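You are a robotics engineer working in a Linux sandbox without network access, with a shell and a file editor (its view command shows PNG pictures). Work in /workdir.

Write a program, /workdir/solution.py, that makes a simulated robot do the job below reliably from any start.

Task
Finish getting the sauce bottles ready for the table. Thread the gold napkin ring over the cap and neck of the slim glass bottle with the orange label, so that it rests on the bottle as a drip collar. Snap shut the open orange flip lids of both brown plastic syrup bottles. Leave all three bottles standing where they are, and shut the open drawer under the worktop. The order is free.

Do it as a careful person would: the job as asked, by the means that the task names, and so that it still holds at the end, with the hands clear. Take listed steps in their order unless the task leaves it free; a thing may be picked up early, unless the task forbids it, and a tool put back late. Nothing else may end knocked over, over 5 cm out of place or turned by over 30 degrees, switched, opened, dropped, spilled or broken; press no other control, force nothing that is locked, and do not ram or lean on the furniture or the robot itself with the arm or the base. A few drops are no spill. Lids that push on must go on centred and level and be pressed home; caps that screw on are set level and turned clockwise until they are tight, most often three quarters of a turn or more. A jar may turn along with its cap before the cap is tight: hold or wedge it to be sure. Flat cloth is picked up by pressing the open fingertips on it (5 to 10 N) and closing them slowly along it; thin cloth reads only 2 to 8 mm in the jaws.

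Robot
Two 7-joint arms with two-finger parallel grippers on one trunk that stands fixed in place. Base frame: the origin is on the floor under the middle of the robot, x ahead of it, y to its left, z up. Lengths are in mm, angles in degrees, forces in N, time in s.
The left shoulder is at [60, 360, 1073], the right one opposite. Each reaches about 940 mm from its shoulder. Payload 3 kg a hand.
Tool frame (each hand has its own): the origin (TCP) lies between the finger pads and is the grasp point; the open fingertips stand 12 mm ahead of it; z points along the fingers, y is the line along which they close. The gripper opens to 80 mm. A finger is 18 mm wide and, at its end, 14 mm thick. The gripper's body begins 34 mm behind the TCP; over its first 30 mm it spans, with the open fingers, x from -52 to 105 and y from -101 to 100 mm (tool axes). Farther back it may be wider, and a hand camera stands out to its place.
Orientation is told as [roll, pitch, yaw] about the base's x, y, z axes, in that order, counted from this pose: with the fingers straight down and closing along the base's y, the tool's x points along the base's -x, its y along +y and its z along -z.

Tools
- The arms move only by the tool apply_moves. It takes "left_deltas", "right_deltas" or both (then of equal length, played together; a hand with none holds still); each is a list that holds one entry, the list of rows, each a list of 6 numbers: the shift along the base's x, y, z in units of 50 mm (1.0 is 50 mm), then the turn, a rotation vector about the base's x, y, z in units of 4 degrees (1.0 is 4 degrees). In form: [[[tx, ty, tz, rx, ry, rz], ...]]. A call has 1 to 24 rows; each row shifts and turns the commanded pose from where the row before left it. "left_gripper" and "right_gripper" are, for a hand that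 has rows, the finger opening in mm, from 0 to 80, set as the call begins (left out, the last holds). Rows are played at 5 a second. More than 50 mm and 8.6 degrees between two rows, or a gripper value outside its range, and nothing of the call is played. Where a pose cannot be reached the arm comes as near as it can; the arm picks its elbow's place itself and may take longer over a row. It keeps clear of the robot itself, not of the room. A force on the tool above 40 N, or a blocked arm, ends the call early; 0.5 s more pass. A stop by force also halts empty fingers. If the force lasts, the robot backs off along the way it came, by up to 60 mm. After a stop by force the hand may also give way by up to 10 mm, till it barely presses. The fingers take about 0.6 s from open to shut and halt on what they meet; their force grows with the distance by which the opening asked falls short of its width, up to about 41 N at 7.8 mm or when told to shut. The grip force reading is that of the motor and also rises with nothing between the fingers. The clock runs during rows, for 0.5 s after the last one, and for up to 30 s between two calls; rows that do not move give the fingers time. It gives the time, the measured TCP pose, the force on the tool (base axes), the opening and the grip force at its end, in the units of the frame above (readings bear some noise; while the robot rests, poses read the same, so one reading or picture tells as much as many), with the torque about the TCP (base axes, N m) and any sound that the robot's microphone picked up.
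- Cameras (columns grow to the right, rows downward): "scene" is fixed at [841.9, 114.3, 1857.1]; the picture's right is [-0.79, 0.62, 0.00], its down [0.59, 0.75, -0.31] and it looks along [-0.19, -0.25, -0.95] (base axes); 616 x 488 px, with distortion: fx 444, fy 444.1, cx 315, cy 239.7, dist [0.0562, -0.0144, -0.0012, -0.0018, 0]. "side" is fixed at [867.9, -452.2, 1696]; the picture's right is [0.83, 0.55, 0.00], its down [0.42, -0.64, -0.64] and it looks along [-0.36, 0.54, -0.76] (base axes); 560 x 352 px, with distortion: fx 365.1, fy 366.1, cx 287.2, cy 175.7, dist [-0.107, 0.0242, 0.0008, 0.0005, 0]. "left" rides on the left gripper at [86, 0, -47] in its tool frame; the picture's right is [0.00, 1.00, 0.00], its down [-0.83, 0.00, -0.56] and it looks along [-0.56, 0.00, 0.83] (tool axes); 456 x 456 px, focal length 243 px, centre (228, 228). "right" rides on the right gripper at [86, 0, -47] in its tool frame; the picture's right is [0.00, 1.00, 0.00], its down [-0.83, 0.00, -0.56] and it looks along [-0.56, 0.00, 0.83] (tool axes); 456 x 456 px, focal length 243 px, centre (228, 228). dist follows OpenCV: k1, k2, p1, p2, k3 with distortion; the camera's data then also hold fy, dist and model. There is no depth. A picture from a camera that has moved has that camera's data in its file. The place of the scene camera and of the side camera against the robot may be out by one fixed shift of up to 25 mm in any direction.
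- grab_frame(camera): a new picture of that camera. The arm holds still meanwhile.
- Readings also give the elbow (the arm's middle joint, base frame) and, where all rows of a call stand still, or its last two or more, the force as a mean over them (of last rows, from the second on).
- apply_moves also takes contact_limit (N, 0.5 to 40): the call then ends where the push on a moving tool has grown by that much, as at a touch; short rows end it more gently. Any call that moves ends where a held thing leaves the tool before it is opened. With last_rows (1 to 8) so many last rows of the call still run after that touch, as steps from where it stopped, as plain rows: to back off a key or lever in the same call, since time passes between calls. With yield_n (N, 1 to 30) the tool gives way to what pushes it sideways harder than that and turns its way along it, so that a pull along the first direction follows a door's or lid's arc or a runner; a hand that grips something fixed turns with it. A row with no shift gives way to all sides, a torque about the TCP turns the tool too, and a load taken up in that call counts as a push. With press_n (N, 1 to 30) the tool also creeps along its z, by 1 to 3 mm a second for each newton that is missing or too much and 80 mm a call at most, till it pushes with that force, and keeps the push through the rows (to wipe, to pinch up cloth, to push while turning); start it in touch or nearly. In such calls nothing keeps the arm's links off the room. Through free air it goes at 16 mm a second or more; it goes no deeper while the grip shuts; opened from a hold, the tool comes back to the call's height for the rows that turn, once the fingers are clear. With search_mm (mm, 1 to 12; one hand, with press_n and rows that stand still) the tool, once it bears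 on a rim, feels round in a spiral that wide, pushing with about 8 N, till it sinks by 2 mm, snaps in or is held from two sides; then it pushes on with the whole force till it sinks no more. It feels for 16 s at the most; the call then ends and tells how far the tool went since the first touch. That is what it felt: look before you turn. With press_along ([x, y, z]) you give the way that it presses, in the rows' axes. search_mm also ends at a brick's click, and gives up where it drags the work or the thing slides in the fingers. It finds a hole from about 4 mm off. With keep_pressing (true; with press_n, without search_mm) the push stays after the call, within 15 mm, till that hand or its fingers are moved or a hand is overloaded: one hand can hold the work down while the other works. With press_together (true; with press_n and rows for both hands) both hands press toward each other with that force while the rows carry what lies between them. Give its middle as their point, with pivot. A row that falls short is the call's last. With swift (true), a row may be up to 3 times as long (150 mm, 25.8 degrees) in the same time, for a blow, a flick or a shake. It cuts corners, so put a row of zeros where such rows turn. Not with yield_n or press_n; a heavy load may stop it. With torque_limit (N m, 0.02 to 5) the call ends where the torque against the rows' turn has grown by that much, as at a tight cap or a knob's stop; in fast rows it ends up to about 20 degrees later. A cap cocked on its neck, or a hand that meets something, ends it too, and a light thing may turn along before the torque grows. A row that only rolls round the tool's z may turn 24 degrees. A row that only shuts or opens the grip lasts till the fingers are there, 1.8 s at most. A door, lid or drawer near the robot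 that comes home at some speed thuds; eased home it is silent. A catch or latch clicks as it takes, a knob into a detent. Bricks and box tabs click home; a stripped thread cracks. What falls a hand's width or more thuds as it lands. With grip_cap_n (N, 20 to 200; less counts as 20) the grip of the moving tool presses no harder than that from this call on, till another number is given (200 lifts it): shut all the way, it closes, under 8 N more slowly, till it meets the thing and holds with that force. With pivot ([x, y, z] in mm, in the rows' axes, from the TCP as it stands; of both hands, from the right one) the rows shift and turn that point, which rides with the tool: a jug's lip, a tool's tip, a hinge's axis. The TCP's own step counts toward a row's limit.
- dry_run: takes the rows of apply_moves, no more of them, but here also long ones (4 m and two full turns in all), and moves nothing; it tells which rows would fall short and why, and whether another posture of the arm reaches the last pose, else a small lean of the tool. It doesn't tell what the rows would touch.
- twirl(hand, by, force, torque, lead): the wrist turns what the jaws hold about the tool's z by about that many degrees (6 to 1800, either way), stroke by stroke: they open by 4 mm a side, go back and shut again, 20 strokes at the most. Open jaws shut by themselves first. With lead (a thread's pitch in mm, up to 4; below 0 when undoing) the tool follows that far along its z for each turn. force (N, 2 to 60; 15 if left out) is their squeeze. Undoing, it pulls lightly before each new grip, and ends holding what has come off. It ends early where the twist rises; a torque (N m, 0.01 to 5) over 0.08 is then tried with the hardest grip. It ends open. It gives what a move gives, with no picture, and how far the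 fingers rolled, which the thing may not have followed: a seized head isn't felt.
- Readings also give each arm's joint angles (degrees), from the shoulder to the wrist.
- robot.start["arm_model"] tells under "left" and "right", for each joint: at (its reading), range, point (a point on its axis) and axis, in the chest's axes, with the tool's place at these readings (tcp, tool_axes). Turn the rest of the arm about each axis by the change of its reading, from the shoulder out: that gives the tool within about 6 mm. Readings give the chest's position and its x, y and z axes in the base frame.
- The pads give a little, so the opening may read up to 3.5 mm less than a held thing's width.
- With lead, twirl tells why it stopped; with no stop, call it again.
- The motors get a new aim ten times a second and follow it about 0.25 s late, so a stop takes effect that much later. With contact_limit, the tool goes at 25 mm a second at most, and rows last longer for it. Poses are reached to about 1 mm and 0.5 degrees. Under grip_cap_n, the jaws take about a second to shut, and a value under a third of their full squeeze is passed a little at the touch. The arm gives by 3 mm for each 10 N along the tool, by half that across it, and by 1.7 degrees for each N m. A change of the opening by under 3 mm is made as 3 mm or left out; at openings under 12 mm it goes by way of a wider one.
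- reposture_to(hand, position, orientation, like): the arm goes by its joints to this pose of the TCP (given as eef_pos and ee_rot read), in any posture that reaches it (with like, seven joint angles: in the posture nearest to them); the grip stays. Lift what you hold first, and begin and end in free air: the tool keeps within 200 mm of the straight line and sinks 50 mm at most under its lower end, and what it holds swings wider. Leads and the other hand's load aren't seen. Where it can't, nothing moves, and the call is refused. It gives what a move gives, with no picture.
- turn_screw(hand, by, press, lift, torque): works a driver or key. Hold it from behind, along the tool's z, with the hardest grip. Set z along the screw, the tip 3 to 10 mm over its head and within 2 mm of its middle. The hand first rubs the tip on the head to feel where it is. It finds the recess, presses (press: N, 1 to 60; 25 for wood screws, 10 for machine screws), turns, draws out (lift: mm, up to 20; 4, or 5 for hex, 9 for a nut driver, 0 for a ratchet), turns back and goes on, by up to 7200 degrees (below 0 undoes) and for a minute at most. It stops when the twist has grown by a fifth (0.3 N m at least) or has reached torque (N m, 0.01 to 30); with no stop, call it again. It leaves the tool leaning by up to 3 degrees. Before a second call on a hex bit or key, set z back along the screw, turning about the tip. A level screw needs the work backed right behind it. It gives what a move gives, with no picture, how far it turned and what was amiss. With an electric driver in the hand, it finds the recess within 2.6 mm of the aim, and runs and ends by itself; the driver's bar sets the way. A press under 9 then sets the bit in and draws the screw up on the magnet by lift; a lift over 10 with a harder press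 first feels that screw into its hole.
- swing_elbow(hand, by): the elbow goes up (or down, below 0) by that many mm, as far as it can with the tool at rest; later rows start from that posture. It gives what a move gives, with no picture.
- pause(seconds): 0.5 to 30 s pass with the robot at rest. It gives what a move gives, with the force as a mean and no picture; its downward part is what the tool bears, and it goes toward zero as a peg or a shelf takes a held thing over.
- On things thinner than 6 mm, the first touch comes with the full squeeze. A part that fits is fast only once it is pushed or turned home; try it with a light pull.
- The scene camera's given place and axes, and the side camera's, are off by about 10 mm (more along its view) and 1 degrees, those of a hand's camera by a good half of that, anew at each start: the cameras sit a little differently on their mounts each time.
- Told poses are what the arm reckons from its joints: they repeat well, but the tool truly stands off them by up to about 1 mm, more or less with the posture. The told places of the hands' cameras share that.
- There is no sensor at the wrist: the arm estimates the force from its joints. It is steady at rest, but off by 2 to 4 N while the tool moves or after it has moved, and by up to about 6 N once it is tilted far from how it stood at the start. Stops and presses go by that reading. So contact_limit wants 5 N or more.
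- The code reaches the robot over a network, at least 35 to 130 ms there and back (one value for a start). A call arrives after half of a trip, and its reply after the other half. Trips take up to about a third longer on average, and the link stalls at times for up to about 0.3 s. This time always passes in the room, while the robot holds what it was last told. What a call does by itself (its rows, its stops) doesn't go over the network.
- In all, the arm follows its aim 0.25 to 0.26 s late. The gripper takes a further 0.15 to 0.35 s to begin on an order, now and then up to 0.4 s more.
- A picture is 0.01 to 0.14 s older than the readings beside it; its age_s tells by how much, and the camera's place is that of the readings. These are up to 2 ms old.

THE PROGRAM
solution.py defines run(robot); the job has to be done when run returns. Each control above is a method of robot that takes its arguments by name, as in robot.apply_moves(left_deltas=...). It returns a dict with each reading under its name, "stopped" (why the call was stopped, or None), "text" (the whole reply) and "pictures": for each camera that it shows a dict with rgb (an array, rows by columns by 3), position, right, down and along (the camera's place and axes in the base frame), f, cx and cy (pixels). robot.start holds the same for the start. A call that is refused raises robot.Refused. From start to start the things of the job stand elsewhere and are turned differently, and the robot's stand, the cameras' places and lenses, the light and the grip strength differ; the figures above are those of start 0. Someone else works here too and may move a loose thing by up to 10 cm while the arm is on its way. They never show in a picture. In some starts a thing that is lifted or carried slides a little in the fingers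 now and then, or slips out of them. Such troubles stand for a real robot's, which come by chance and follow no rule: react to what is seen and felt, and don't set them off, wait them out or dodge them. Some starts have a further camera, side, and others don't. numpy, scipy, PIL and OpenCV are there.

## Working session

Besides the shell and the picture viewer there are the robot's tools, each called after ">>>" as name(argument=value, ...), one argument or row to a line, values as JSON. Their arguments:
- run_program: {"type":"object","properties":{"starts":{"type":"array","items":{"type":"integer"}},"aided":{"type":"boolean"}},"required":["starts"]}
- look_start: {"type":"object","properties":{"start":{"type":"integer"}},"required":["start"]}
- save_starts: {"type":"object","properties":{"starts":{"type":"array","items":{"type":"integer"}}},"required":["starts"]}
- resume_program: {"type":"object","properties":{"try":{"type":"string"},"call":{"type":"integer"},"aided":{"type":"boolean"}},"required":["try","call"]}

Start 0 reads:
t: 0.0
left_eef_pos: [612.1, 248.0, 1290.3]
left_ee_rot: [0.0, 0.0, 0.0]
left_wrist_force: [0.0, 0.0, 0.0]
left_ft_torque: [0.0, 0.0, 0.0]
left_gripper_width: 80.1
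left_gripper_force: 0.0
left_joint angles: [6.5, 3.0, 5.2, 82.4, -0.3, 94.6, 11.6]
left_elbow: [157.0, 340.9, 1384.1]
right_eef_pos: [506.2, -222.5, 1332.0]
right_ee_rot: [0.0, 0.0, 0.0]
right_wrist_force: [0.0, 0.0, 0.0]
right_ft_torque: [0.0, 0.0, 0.0]
right_gripper_width: 80.1
right_gripper_force: 0.0
right_joint angles: [7.7, -12.7, 7.9, 93.8, 1.8, 98.7, 15.6]
right_elbow: [69.0, -346.9, 1399.0]
chest position: [0.1, 0.1, 1073.0]
chest axes: [[1.0, -0.0004, 0.0], [0.0004, 1.0, 0.0], [0.0, 0.0, 1.0]]
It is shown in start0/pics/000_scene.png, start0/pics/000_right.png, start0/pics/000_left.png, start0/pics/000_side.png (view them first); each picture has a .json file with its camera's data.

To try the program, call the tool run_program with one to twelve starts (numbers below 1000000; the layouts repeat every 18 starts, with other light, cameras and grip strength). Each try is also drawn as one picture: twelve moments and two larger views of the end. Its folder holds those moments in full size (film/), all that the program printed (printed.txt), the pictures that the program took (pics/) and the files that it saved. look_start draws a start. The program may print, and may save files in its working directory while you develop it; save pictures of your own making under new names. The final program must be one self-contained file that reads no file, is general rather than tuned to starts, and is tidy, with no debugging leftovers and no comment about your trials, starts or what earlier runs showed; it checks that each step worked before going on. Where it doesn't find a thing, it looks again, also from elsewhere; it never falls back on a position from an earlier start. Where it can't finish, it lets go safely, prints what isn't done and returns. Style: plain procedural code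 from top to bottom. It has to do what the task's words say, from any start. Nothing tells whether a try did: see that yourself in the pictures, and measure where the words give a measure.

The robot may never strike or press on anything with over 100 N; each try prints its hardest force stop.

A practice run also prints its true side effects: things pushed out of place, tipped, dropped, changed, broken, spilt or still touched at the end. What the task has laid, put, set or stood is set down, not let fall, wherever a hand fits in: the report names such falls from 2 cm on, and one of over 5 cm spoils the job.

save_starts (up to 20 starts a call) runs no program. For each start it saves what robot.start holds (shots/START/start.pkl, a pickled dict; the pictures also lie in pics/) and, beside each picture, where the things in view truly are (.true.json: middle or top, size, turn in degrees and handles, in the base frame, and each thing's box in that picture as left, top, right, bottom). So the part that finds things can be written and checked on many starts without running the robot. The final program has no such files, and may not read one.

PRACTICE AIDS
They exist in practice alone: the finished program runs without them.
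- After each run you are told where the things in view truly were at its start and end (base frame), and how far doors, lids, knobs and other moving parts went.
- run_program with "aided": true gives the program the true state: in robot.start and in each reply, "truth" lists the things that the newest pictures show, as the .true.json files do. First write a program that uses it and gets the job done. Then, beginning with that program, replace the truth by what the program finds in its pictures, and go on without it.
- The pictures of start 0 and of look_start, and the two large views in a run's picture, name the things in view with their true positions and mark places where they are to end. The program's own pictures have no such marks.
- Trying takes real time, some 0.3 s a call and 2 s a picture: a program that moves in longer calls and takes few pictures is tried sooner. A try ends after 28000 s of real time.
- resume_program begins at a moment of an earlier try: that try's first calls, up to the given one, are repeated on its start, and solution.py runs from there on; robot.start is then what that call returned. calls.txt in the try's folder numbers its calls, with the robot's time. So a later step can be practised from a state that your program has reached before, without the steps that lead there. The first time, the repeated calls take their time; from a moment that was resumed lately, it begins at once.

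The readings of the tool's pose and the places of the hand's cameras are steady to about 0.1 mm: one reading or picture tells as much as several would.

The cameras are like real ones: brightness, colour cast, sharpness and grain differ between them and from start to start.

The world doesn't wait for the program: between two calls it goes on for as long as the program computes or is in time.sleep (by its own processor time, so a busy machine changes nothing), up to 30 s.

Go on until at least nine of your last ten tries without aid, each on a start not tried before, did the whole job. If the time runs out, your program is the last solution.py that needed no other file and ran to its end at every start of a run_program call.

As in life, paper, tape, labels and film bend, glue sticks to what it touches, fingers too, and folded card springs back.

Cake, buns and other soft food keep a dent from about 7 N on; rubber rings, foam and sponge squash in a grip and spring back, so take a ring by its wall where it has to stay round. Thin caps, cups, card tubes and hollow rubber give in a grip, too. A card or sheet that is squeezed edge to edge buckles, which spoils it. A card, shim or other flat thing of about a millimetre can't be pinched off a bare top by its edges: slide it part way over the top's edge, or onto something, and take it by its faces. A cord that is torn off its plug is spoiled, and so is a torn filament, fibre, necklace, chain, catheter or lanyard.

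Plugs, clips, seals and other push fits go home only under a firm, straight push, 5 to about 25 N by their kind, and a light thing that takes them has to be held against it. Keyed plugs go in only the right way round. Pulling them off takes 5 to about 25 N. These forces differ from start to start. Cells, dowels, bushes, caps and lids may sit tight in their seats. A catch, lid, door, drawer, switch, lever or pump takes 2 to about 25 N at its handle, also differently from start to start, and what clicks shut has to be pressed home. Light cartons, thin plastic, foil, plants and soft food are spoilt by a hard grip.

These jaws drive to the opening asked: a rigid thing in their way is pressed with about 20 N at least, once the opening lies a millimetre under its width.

```bash
cd /workdir; ls -laR . | head -50; cat start0/pics/*.json; nproc; free -g; python3 -c "import cv2, scipy, numpy, sys; print(cv2.__version__, scipy.__version__, numpy.__version__, sys.version)"
```

```text
.:
total 16
drwxr-xr-x  4 agent agent 4096 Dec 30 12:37 .
drwxr-xr-x 22 root  root  4096 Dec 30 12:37 ..
drwxr-xr-x  2 agent agent 4096 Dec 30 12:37 pics
drwxr-xr-x  3 agent agent 4096 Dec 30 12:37 start0

./pics:
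total 8
drwxr-xr-x 2 agent agent 4096 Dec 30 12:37 .
drwxr-xr-x 4 agent agent 4096 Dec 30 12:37 ..

./start0:
total 12
drwxr-xr-x 3 agent agent 4096 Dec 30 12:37 .
drwxr-xr-x 4 agent agent 4096 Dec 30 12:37 ..
drwxr-xr-x 2 agent agent 4096 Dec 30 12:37 pics

./start0/pics:
total 1316
drwxr-xr-x 2 agent agent   4096 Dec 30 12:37 .
drwxr-xr-x 3 agent agent   4096 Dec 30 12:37 ..
-rw-r--r-- 1 agent agent    194 Jan  1  1970 000_left.json
-rw-r--r-- 1 agent agent 300173 Jan  1  1970 000_left.png
-rw-r--r-- 1 agent agent    193 Jan  1  1970 000_right.json
-rw-r--r-- 1 agent agent 242365 Jan  1  1970 000_right.png
-rw-r--r-- 1 agent agent    273 Jan  1  1970 000_scene.json
-rw-r--r-- 1 agent agent 445174 Jan  1  1970 000_scene.png
-rw-r--r-- 1 agent agent    273 Jan  1  1970 000_side.json
-rw-r--r-- 1 agent agent 327583 Jan  1  1970 000_side.png
{"position": [525.7, 247.6, 1338.1], "right": [0.0006, 1.0, -0.0007], "down": [0.8269, -0.0001, 0.5623], "along": [0.5623, -0.001, -0.8269], "f": 243.1, "cx": 228.0, "cy": 228.0, "age_s": 0.023}{"position": [420.2, -222.6, 1379.4], "right": [0.0012, 1.0, -0.0002], "down": [0.827, -0.0009, 0.5623], "along": [0.5623, -0.0008, -0.827], "f": 243.1, "cx": 228.0, "cy": 228.0, "age_s": 0.04}{"position": [841.9, 114.3, 1857.1], "right": [-0.7876, 0.6162, 0.0], "down": [0.5854, 0.7482, -0.3124], "along": [-0.1925, -0.246, -0.95], "f": 444.0, "cx": 315.0, "cy": 239.7, "fy": 444.1, "dist": [0.0562, -0.0144, -0.0012, -0.0018, 0], "model": "radial", "age_s": 0.039}{"position": [867.9, -452.2, 1696.0], "right": [0.8333, 0.5528, 0.0], "down": [0.4226, -0.6371, -0.6447], "along": [-0.3563, 0.5372, -0.7645], "f": 365.1, "cx": 287.2, "cy": 175.7, "fy": 366.1, "dist": [-0.107, 0.0242, 0.0008, 0.0005, 0], "model": "radial", "age_s": 0.043}2
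               total        used        free      shared  buff/cache   available
Mem:               3           0           3           0           0           3
Swap:              0           0           0
4.12.0 1.16.1 2.3.5 3.13.15 (main, Aug  5 2026, 12:25:43) [GCC 15.3.0]
```

View /workdir/start0/pics/000_scene.png

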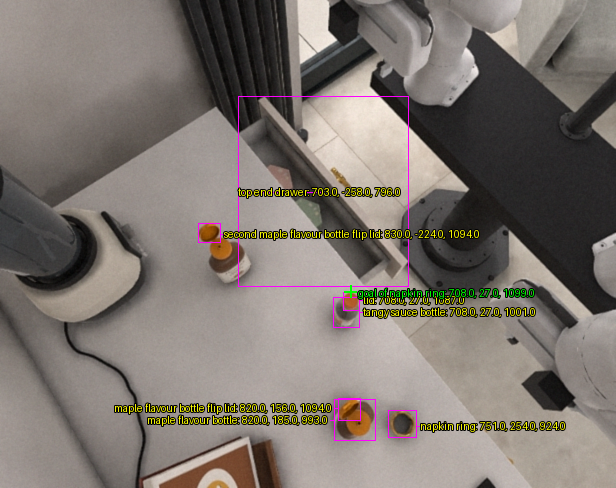

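View /workdir/start0/pics/000_right.png

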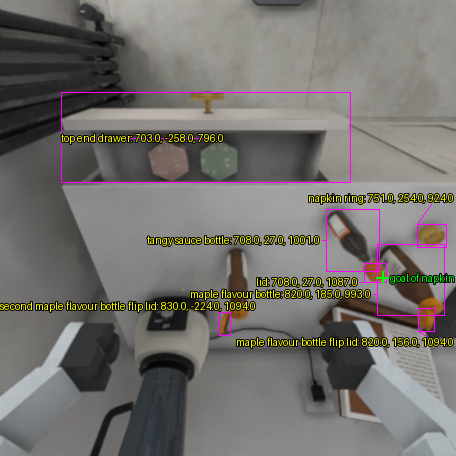

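View /workdir/start0/pics/000_left.png

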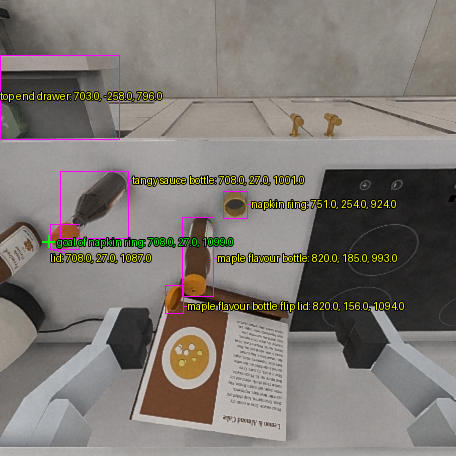

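View /workdir/start0/pics/000_side.png

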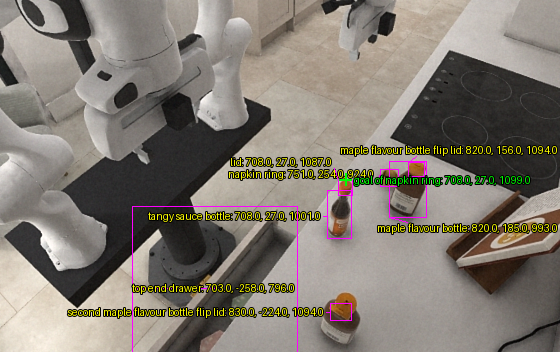

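>>> save_starts(
  starts=[0,1,2,3,4,5,6,7,8,9,10,11,12,13,14,15,16,17,18,19],
)

```text
shots/0: start.pkl, pics/000_scene.true.json, pics/000_right.true.json, pics/000_left.true.json, pics/000_side.true.json
shots/1: start.pkl, pics/000_scene.true.json, pics/000_right.true.json, pics/000_left.true.json, pics/000_side.true.json
shots/2: start.pkl, pics/000_scene.true.json, pics/000_right.true.json, pics/000_left.true.json, pics/000_side.true.json
shots/3: start.pkl, pics/000_scene.true.json, pics/000_right.true.json, pics/000_left.true.json, pics/000_side.true.json
shots/4: start.pkl, pics/000_scene.true.json, pics/000_right.true.json, pics/000_left.true.json, pics/000_side.true.json
shots/5: start.pkl, pics/000_scene.true.json, pics/000_right.true.json, pics/000_left.true.json, pics/000_side.true.json
shots/6: start.pkl, pics/000_scene.true.json, pics/000_right.true.json, pics/000_left.true.json, pics/000_side.true.json
shots/7: start.pkl, pics/000_scene.true.json, pics/000_right.true.json, pics/000_left.true.json, pics/000_side.true.json
shots/8: start.pkl, pics/000_scene.true.json, pics/000_right.true.json, pics/000_left.true.json, pics/000_side.true.json
shots/9: start.pkl, pics/000_scene.true.json, pics/000_right.true.json, pics/000_left.true.json, pics/000_side.true.json
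shots/10: start.pkl, pics/000_scene.true.json, pics/000_right.true.json, pics/000_left.true.json, pics/000_side.true.json
shots/11: start.pkl, pics/000_scene.true.json, pics/000_right.true.json, pics/000_left.true.json, pics/000_side.true.json
shots/12: start.pkl, pics/000_scene.true.json, pics/000_right.true.json, pics/000_left.true.json, pics/000_side.true.json
shots/13: start.pkl, pics/000_scene.true.json, pics/000_right.true.json, pics/000_left.true.json, pics/000_side.true.json
shots/14: start.pkl, pics/000_scene.true.json, pics/000_right.true.json, pics/000_left.true.json, pics/000_side.true.json
shots/15: start.pkl, pics/000_scene.true.json, pics/000_right.true.json, pics/000_left.true.json, pics/000_side.true.json
shots/16: start.pkl, pics/000_scene.true.json, pics/000_right.true.json, pics/000_left.true.json, pics/000_side.true.json
shots/17: start.pkl, pics/000_scene.true.json, pics/000_right.true.json, pics/000_left.true.json, pics/000_side.true.json
shots/18: start.pkl, pics/000_scene.true.json, pics/000_right.true.json, pics/000_left.true.json, pics/000_side.true.json
shots/19: start.pkl, pics/000_scene.true.json, pics/000_right.true.json, pics/000_left.true.json, pics/000_side.true.json
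```

```bash
cd /workdir; ls shots/0 shots/0/pics; for c in scene right left side; do cat shots/0/pics/000_$c.true.json; echo; done; python3 -c "
import pickle
d=pickle.load(open('shots/0/start.pkl','rb'))
for k,v in d.items():
    if k=='pictures':
        for c,p in v.items(): print(c,{a:(b if a!='rgb' else b.shape) for a,b in p.items()})
    else: print(k,repr(v))
"
```

```text
shots/0:
pics
start.pkl

shots/0/pics:
000_left.json
000_left.png
000_left.true.json
000_right.json
000_right.png
000_right.true.json
000_scene.json
000_scene.png
000_scene.true.json
000_side.json
000_side.png
000_side.true.json
{"time_s": 0.0, "things": [{"name": "napkin ring", "centre": [751.0, 254.0, 924.0], "size": [46.0, 46.0, 28.0], "yaw": 160.0, "tilt": 0, "foot_top_z": [910.0, 938.0], "box": [388, 410, 416, 437]}, {"name": "tangy sauce bottle", "centre": [708.0, 27.0, 1001.0], "size": [46.0, 46.0, 183.0], "yaw": 57.0, "tilt": 0, "foot_top_z": [910.0, 1093.0], "box": [333, 297, 359, 327]}, {"name": "top end drawer", "centre": [703.0, -258.0, 796.0], "handles": [[478.0, -258.0, 812.0]], "moves": "slides", "axis": [-1.0, 0.0, 0.0], "now": 140.0, "shut_open": [0.0, 420.0], "box": [238, 96, 408, 286]}, {"name": "maple flavour bottle flip lid", "centre": [820.0, 156.0, 1094.0], "handles": [[820.0, 152.0, 1115.0]], "moves": "turns", "axis": [1.0, 0.0, 0.0], "pivot": [820.0, 166.0, 1077.0], "now": 110.0, "shut_open": [0.0, 150.0], "box": [338, 398, 360, 420]}, {"name": "second maple flavour bottle flip lid", "centre": [830.0, -224.0, 1094.0], "handles": [[830.0, -228.0, 1115.0]], "moves": "turns", "axis": [1.0, 0.0, 0.0], "pivot": [830.0, -214.0, 1077.0], "now": 110.0, "shut_open": [0.0, 150.0], "box": [198, 223, 220, 242]}, {"name": "lid", "centre": [708.0, 27.0, 1087.0], "size": [28.0, 28.0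, 18.0], "yaw": 57.0, "tilt": 0, "foot_top_z": [1078.0, 1096.0], "box": [343, 292, 359, 310]}, {"name": "maple flavour bottle", "centre": [820.0, 185.0, 993.0], "size": [72.0, 46.0, 166.0], "yaw": 180.0, "tilt": 0, "foot_top_z": [910.0, 1076.0], "box": [334, 399, 375, 440]}]}
{"time_s": 0.0, "things": [{"name": "napkin ring", "centre": [751.0, 254.0, 924.0], "size": [46.0, 46.0, 28.0], "yaw": 160.0, "tilt": 0, "foot_top_z": [910.0, 938.0], "box": [417, 224, 446, 247]}, {"name": "tangy sauce bottle", "centre": [708.0, 27.0, 1001.0], "size": [46.0, 46.0, 183.0], "yaw": 57.0, "tilt": 0, "foot_top_z": [910.0, 1093.0], "box": [326, 209, 379, 271]}, {"name": "top end drawer", "centre": [703.0, -258.0, 796.0], "handles": [[478.0, -258.0, 812.0]], "moves": "slides", "axis": [-1.0, 0.0, 0.0], "now": 140.0, "shut_open": [0.0, 420.0], "box": [61, 92, 350, 182]}, {"name": "maple flavour bottle flip lid", "centre": [820.0, 156.0, 1094.0], "handles": [[820.0, 152.0, 1115.0]], "moves": "turns", "axis": [1.0, 0.0, 0.0], "pivot": [820.0, 166.0, 1077.0], "now": 110.0, "shut_open": [0.0, 150.0], "box": [418, 308, 434, 331]}, {"name": "second maple flavour bottle flip lid", "centre": [830.0, -224.0, 1094.0], "handles": [[830.0, -228.0, 1115.0]], "moves": "turns", "axis": [1.0, 0.0, 0.0], "pivot": [830.0, -214.0, 1077.0], "now": 110.0, "shut_open": [0.0, 150.0], "box": [219, 312, 230, 335]}, {"name": "lid", "centre": [708.0, 27.0, 1087.0], "size": [28.0, 28.0, 18.0], "yaw": 57.0, "tilt": 0, "foot_top_z": [1078.0, 1096.0], "box": [364, 263, 386, 282]}, {"name": "maple flavour bottle", "centre": [820.0, 185.0, 993.0], "size": [72.0, 46.0, 166.0], "yaw": 180.0, "tilt": 0, "foot_top_z": [910.0, 1076.0], "box": [377, 244, 444, 315]}]}
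{"time_s": 0.0, "things": [{"name": "napkin ring", "centre": [751.0, 254.0, 924.0], "size": [46.0, 46.0, 28.0], "yaw": 160.0, "tilt": 0, "foot_top_z": [910.0, 938.0], "box": [223, 191, 247, 218]}, {"name": "tangy sauce bottle", "centre": [708.0, 27.0, 1001.0], "size": [46.0, 46.0, 183.0], "yaw": 57.0, "tilt": 0, "foot_top_z": [910.0, 1093.0], "box": [60, 171, 128, 238]}, {"name": "top end drawer", "centre": [703.0, -258.0, 796.0], "handles": [[478.0, -258.0, 812.0]], "moves": "slides", "axis": [-1.0, 0.0, 0.0], "now": 140.0, "shut_open": [0.0, 420.0], "box": [0, 55, 119, 139]}, {"name": "maple flavour bottle flip lid", "centre": [820.0, 156.0, 1094.0], "handles": [[820.0, 152.0, 1115.0]], "moves": "turns", "axis": [1.0, 0.0, 0.0], "pivot": [820.0, 166.0, 1077.0], "now": 110.0, "shut_open": [0.0, 150.0], "box": [165, 285, 183, 313]}, {"name": "second maple flavour bottle flip lid", "centre": [830.0, -224.0, 1094.0], "handles": [[830.0, -228.0, 1115.0]], "moves": "turns", "axis": [1.0, 0.0, 0.0], "pivot": [830.0, -214.0, 1077.0], "now": 110.0, "shut_open": [0.0, 150.0]}, {"name": "lid", "centre": [708.0, 27.0, 1087.0], "size": [28.0, 28.0, 18.0], "yaw": 57.0, "tilt": 0, "foot_top_z": [1078.0, 1096.0], "box": [50, 224, 79, 249]}, {"name": "maple flavour bottle", "centre": [820.0, 185.0, 993.0], "size": [72.0, 46.0, 166.0], "yaw": 180.0, "tilt": 0, "foot_top_z": [910.0, 1076.0], "box": [182, 217, 213, 296]}]}
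{"time_s": 0.0, "things": [{"name": "napkin ring", "centre": [751.0, 254.0, 924.0], "size": [46.0, 46.0, 28.0], "yaw": 160.0, "tilt": 0, "foot_top_z": [910.0, 938.0], "box": [380, 169, 398, 186]}, {"name": "tangy sauce bottle", "centre": [708.0, 27.0, 1001.0], "size": [46.0, 46.0, 183.0], "yaw": 57.0, "tilt": 0, "foot_top_z": [910.0, 1093.0], "box": [327, 190, 351, 238]}, {"name": "top end drawer", "centre": [703.0, -258.0, 796.0], "handles": [[478.0, -258.0, 812.0]], "moves": "slides", "axis": [-1.0, 0.0, 0.0], "now": 140.0, "shut_open": [0.0, 420.0], "box": [132, 206, 297, 368]}, {"name": "maple flavour bottle flip lid", "centre": [820.0, 156.0, 1094.0], "handles": [[820.0, 152.0, 1115.0]], "moves": "turns", "axis": [1.0, 0.0, 0.0], "pivot": [820.0, 166.0, 1077.0], "now": 110.0, "shut_open": [0.0, 150.0], "box": [408, 162, 424, 176]}, {"name": "second maple flavour bottle flip lid", "centre": [830.0, -224.0, 1094.0], "handles": [[830.0, -228.0, 1115.0]], "moves": "turns", "axis": [1.0, 0.0, 0.0], "pivot": [830.0, -214.0, 1077.0], "now": 110.0, "shut_open": [0.0, 150.0], "box": [330, 303, 351, 320]}, {"name": "lid", "centre": [708.0, 27.0, 1087.0], "size": [28.0, 28.0, 18.0], "yaw": 57.0, "tilt": 0, "foot_top_z": [1078.0, 1096.0], "box": [338, 180, 352, 195]}, {"name": "maple flavour bottle", "centre": [820.0, 185.0, 993.0], "size": [72.0, 46.0, 166.0], "yaw": 180.0, "tilt": 0, "foot_top_z": [910.0, 1076.0], "box": [389, 161, 426, 217]}]}
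stopped None
text 't: 0.0\nleft_eef_pos: [612.1, 248.0, 1290.3]\nleft_ee_rot: [0.0, 0.0, 0.0]\nleft_wrist_force: [0.0, 0.0, 0.0]\nleft_ft_torque: [0.0, 0.0, 0.0]\nleft_gripper_width: 80.1\nleft_gripper_force: 0.0\nleft_joint angles: [6.5, 3.0, 5.2, 82.4, -0.3, 94.6, 11.6]\nleft_elbow: [157.0, 340.9, 1384.1]\nright_eef_pos: [506.2, -222.5, 1332.0]\nright_ee_rot: [0.0, 0.0, 0.0]\nright_wrist_force: [0.0, 0.0, 0.0]\nright_ft_torque: [0.0, 0.0, 0.0]\nright_gripper_width: 80.1\nright_gripper_force: 0.0\nright_joint angles: [7.7, -12.7, 7.9, 93.8, 1.8, 98.7, 15.6]\nright_elbow: [69.0, -346.9, 1399.0]\nchest position: [0.1, 0.1, 1073.0]\nchest axes: [[1.0, -0.0004, 0.0], [0.0004, 1.0, 0.0], [0.0, 0.0, 1.0]]'
t 0.0
left_eef_pos [612.1, 248.0, 1290.3]
left_ee_rot [0.0, 0.0, 0.0]
left_wrist_force [0.0, 0.0, 0.0]
left_ft_torque [0.0, 0.0, 0.0]
left_gripper_width 80.1
left_gripper_force 0.0
left_joint angles [6.5, 3.0, 5.2, 82.4, -0.3, 94.6, 11.6]
left_elbow [157.0, 340.9, 1384.1]
right_eef_pos [506.2, -222.5, 1332.0]
right_ee_rot [0.0, 0.0, 0.0]
right_wrist_force [0.0, 0.0, 0.0]
right_ft_torque [0.0, 0.0, 0.0]
right_gripper_width 80.1
right_gripper_force 0.0
right_joint angles [7.7, -12.7, 7.9, 93.8, 1.8, 98.7, 15.6]
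right_elbow [69.0, -346.9, 1399.0]
chest position [0.1, 0.1, 1073.0]
chest axes [[1.0, -0.0004, 0.0], [0.0004, 1.0, 0.0], [0.0, 0.0, 1.0]]
scene {'position': array([ 841.9,  114.3, 1857.1]), 'right': array([-0.7876,  0.6162,  0.    ]), 'down': array([ 0.5854,  0.7482, -0.3124]), 'along': array([-0.1925, -0.246 , -0.95  ]), 'f': 444.0, 'cx': 315.0, 'cy': 239.7, 'fy': 444.1, 'dist': array([ 0.0562, -0.0144, -0.0012, -0.0018,  0.    ]), 'model': 'radial', 'age_s': 0.039, 'rgb': (488, 616, 3)}
right {'position': array([ 420.2, -222.6, 1379.4]), 'right': array([ 1.2e-03,  1.0e+00, -2.0e-04]), 'down': array([ 0.827 , -0.0009,  0.5623]), 'along': array([ 5.623e-01, -8.000e-04, -8.270e-01]), 'f': 243.1, 'cx': 228.0, 'cy': 228.0, 'age_s': 0.04, 'rgb': (456, 456, 3)}
left {'position': array([ 525.7,  247.6, 1338.1]), 'right': array([ 6.e-04,  1.e+00, -7.e-04]), 'down': array([ 8.269e-01, -1.000e-04,  5.623e-01]), 'along': array([ 0.5623, -0.001 , -0.8269]), 'f': 243.1, 'cx': 228.0, 'cy': 228.0, 'age_s': 0.023, 'rgb': (456, 456, 3)}
side {'position': array([ 867.9, -452.2, 1696. ]), 'right': array([0.8333, 0.5528, 0.    ]), 'down': array([ 0.4226, -0.6371, -0.6447]), 'along': array([-0.3563,  0.5372, -0.7645]), 'f': 365.1, 'cx': 287.2, 'cy': 175.7, 'fy': 366.1, 'dist': array([-0.107 ,  0.0242,  0.0008,  0.0005,  0.    ]), 'model': 'radial', 'age_s': 0.043, 'rgb': (352, 560, 3)}
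arm_model {'left': {'at': [6.5, 3.04, 5.15, 82.37, -0.27, 94.6, 11.63], 'range': [[-164.0, 164.0], [-99.0, 99.0], [-164.0, 164.0], [6.0, 174.0], [-164.0, 164.0], [-33.0, 179.0], [-209.0, 119.0]], 'point': [[60.0, 360.0, 0.0], [60.0, 360.0, 0.0], [76.6, 358.1, 315.6], [157.3, 341.5, 311.2], [525.8, 266.1, 424.3], [525.8, 266.1, 424.3], [612.0, 248.4, 317.3]], 'axis': [[0.0, 0.0, -1.0], [0.1132, 0.9936, 0.0], [-0.0526, 0.006, -0.9986], [0.2018, 0.9794, -0.0048], [-0.9763, 0.2008, -0.0803], [0.2014, 0.9795, 0.0], [0.0, 0.0, 1.0]], 'slides': [False, False, False, False, False, False, False], 'tcp': [612.0, 248.3, 217.3], 'tool_axes': [[-1.0, -0.0002, 0.0], [-0.0002, 1.0, 0.0], [0.0, 0.0, -1.0]]}, 'right': {'at': [7.67, -12.68, 7.88, 93.85, 1.76, 98.72, 15.65], 'range': [[-164.0, 164.0], [-99.0, 99.0], [-164.0, 164.0], [6.0, 174.0], [-164.0, 164.0], [-33.0, 179.0], [-209.0, 119.0]], 'point': [[60.0, -360.0, 0.0], [60.0, -360.0, 0.0], [-8.7, -369.3, 308.3], [68.8, -347.4, 326.2], [421.6, -246.1, 465.9], [421.6, -246.1, 465.9], [506.3, -222.4, 358.9]], 'axis': [[0.0, 0.0, 1.0], [-0.1334, 0.9911, 0.0], [-0.2175, -0.0293, 0.9756], [-0.2648, 0.9638, -0.0301], [0.9519, 0.2663, 0.1514], [-0.2694, 0.963, 0.0003], [-0.0002, 0.0003, -1.0]], 'slides': [False, False, False, False, False, False, False], 'tcp': [506.3, -222.3, 258.9], 'tool_axes': [[-1.0, 0.0003, 0.0002], [0.0003, 1.0, 0.0003], [-0.0002, 0.0003, -1.0]]}}
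```

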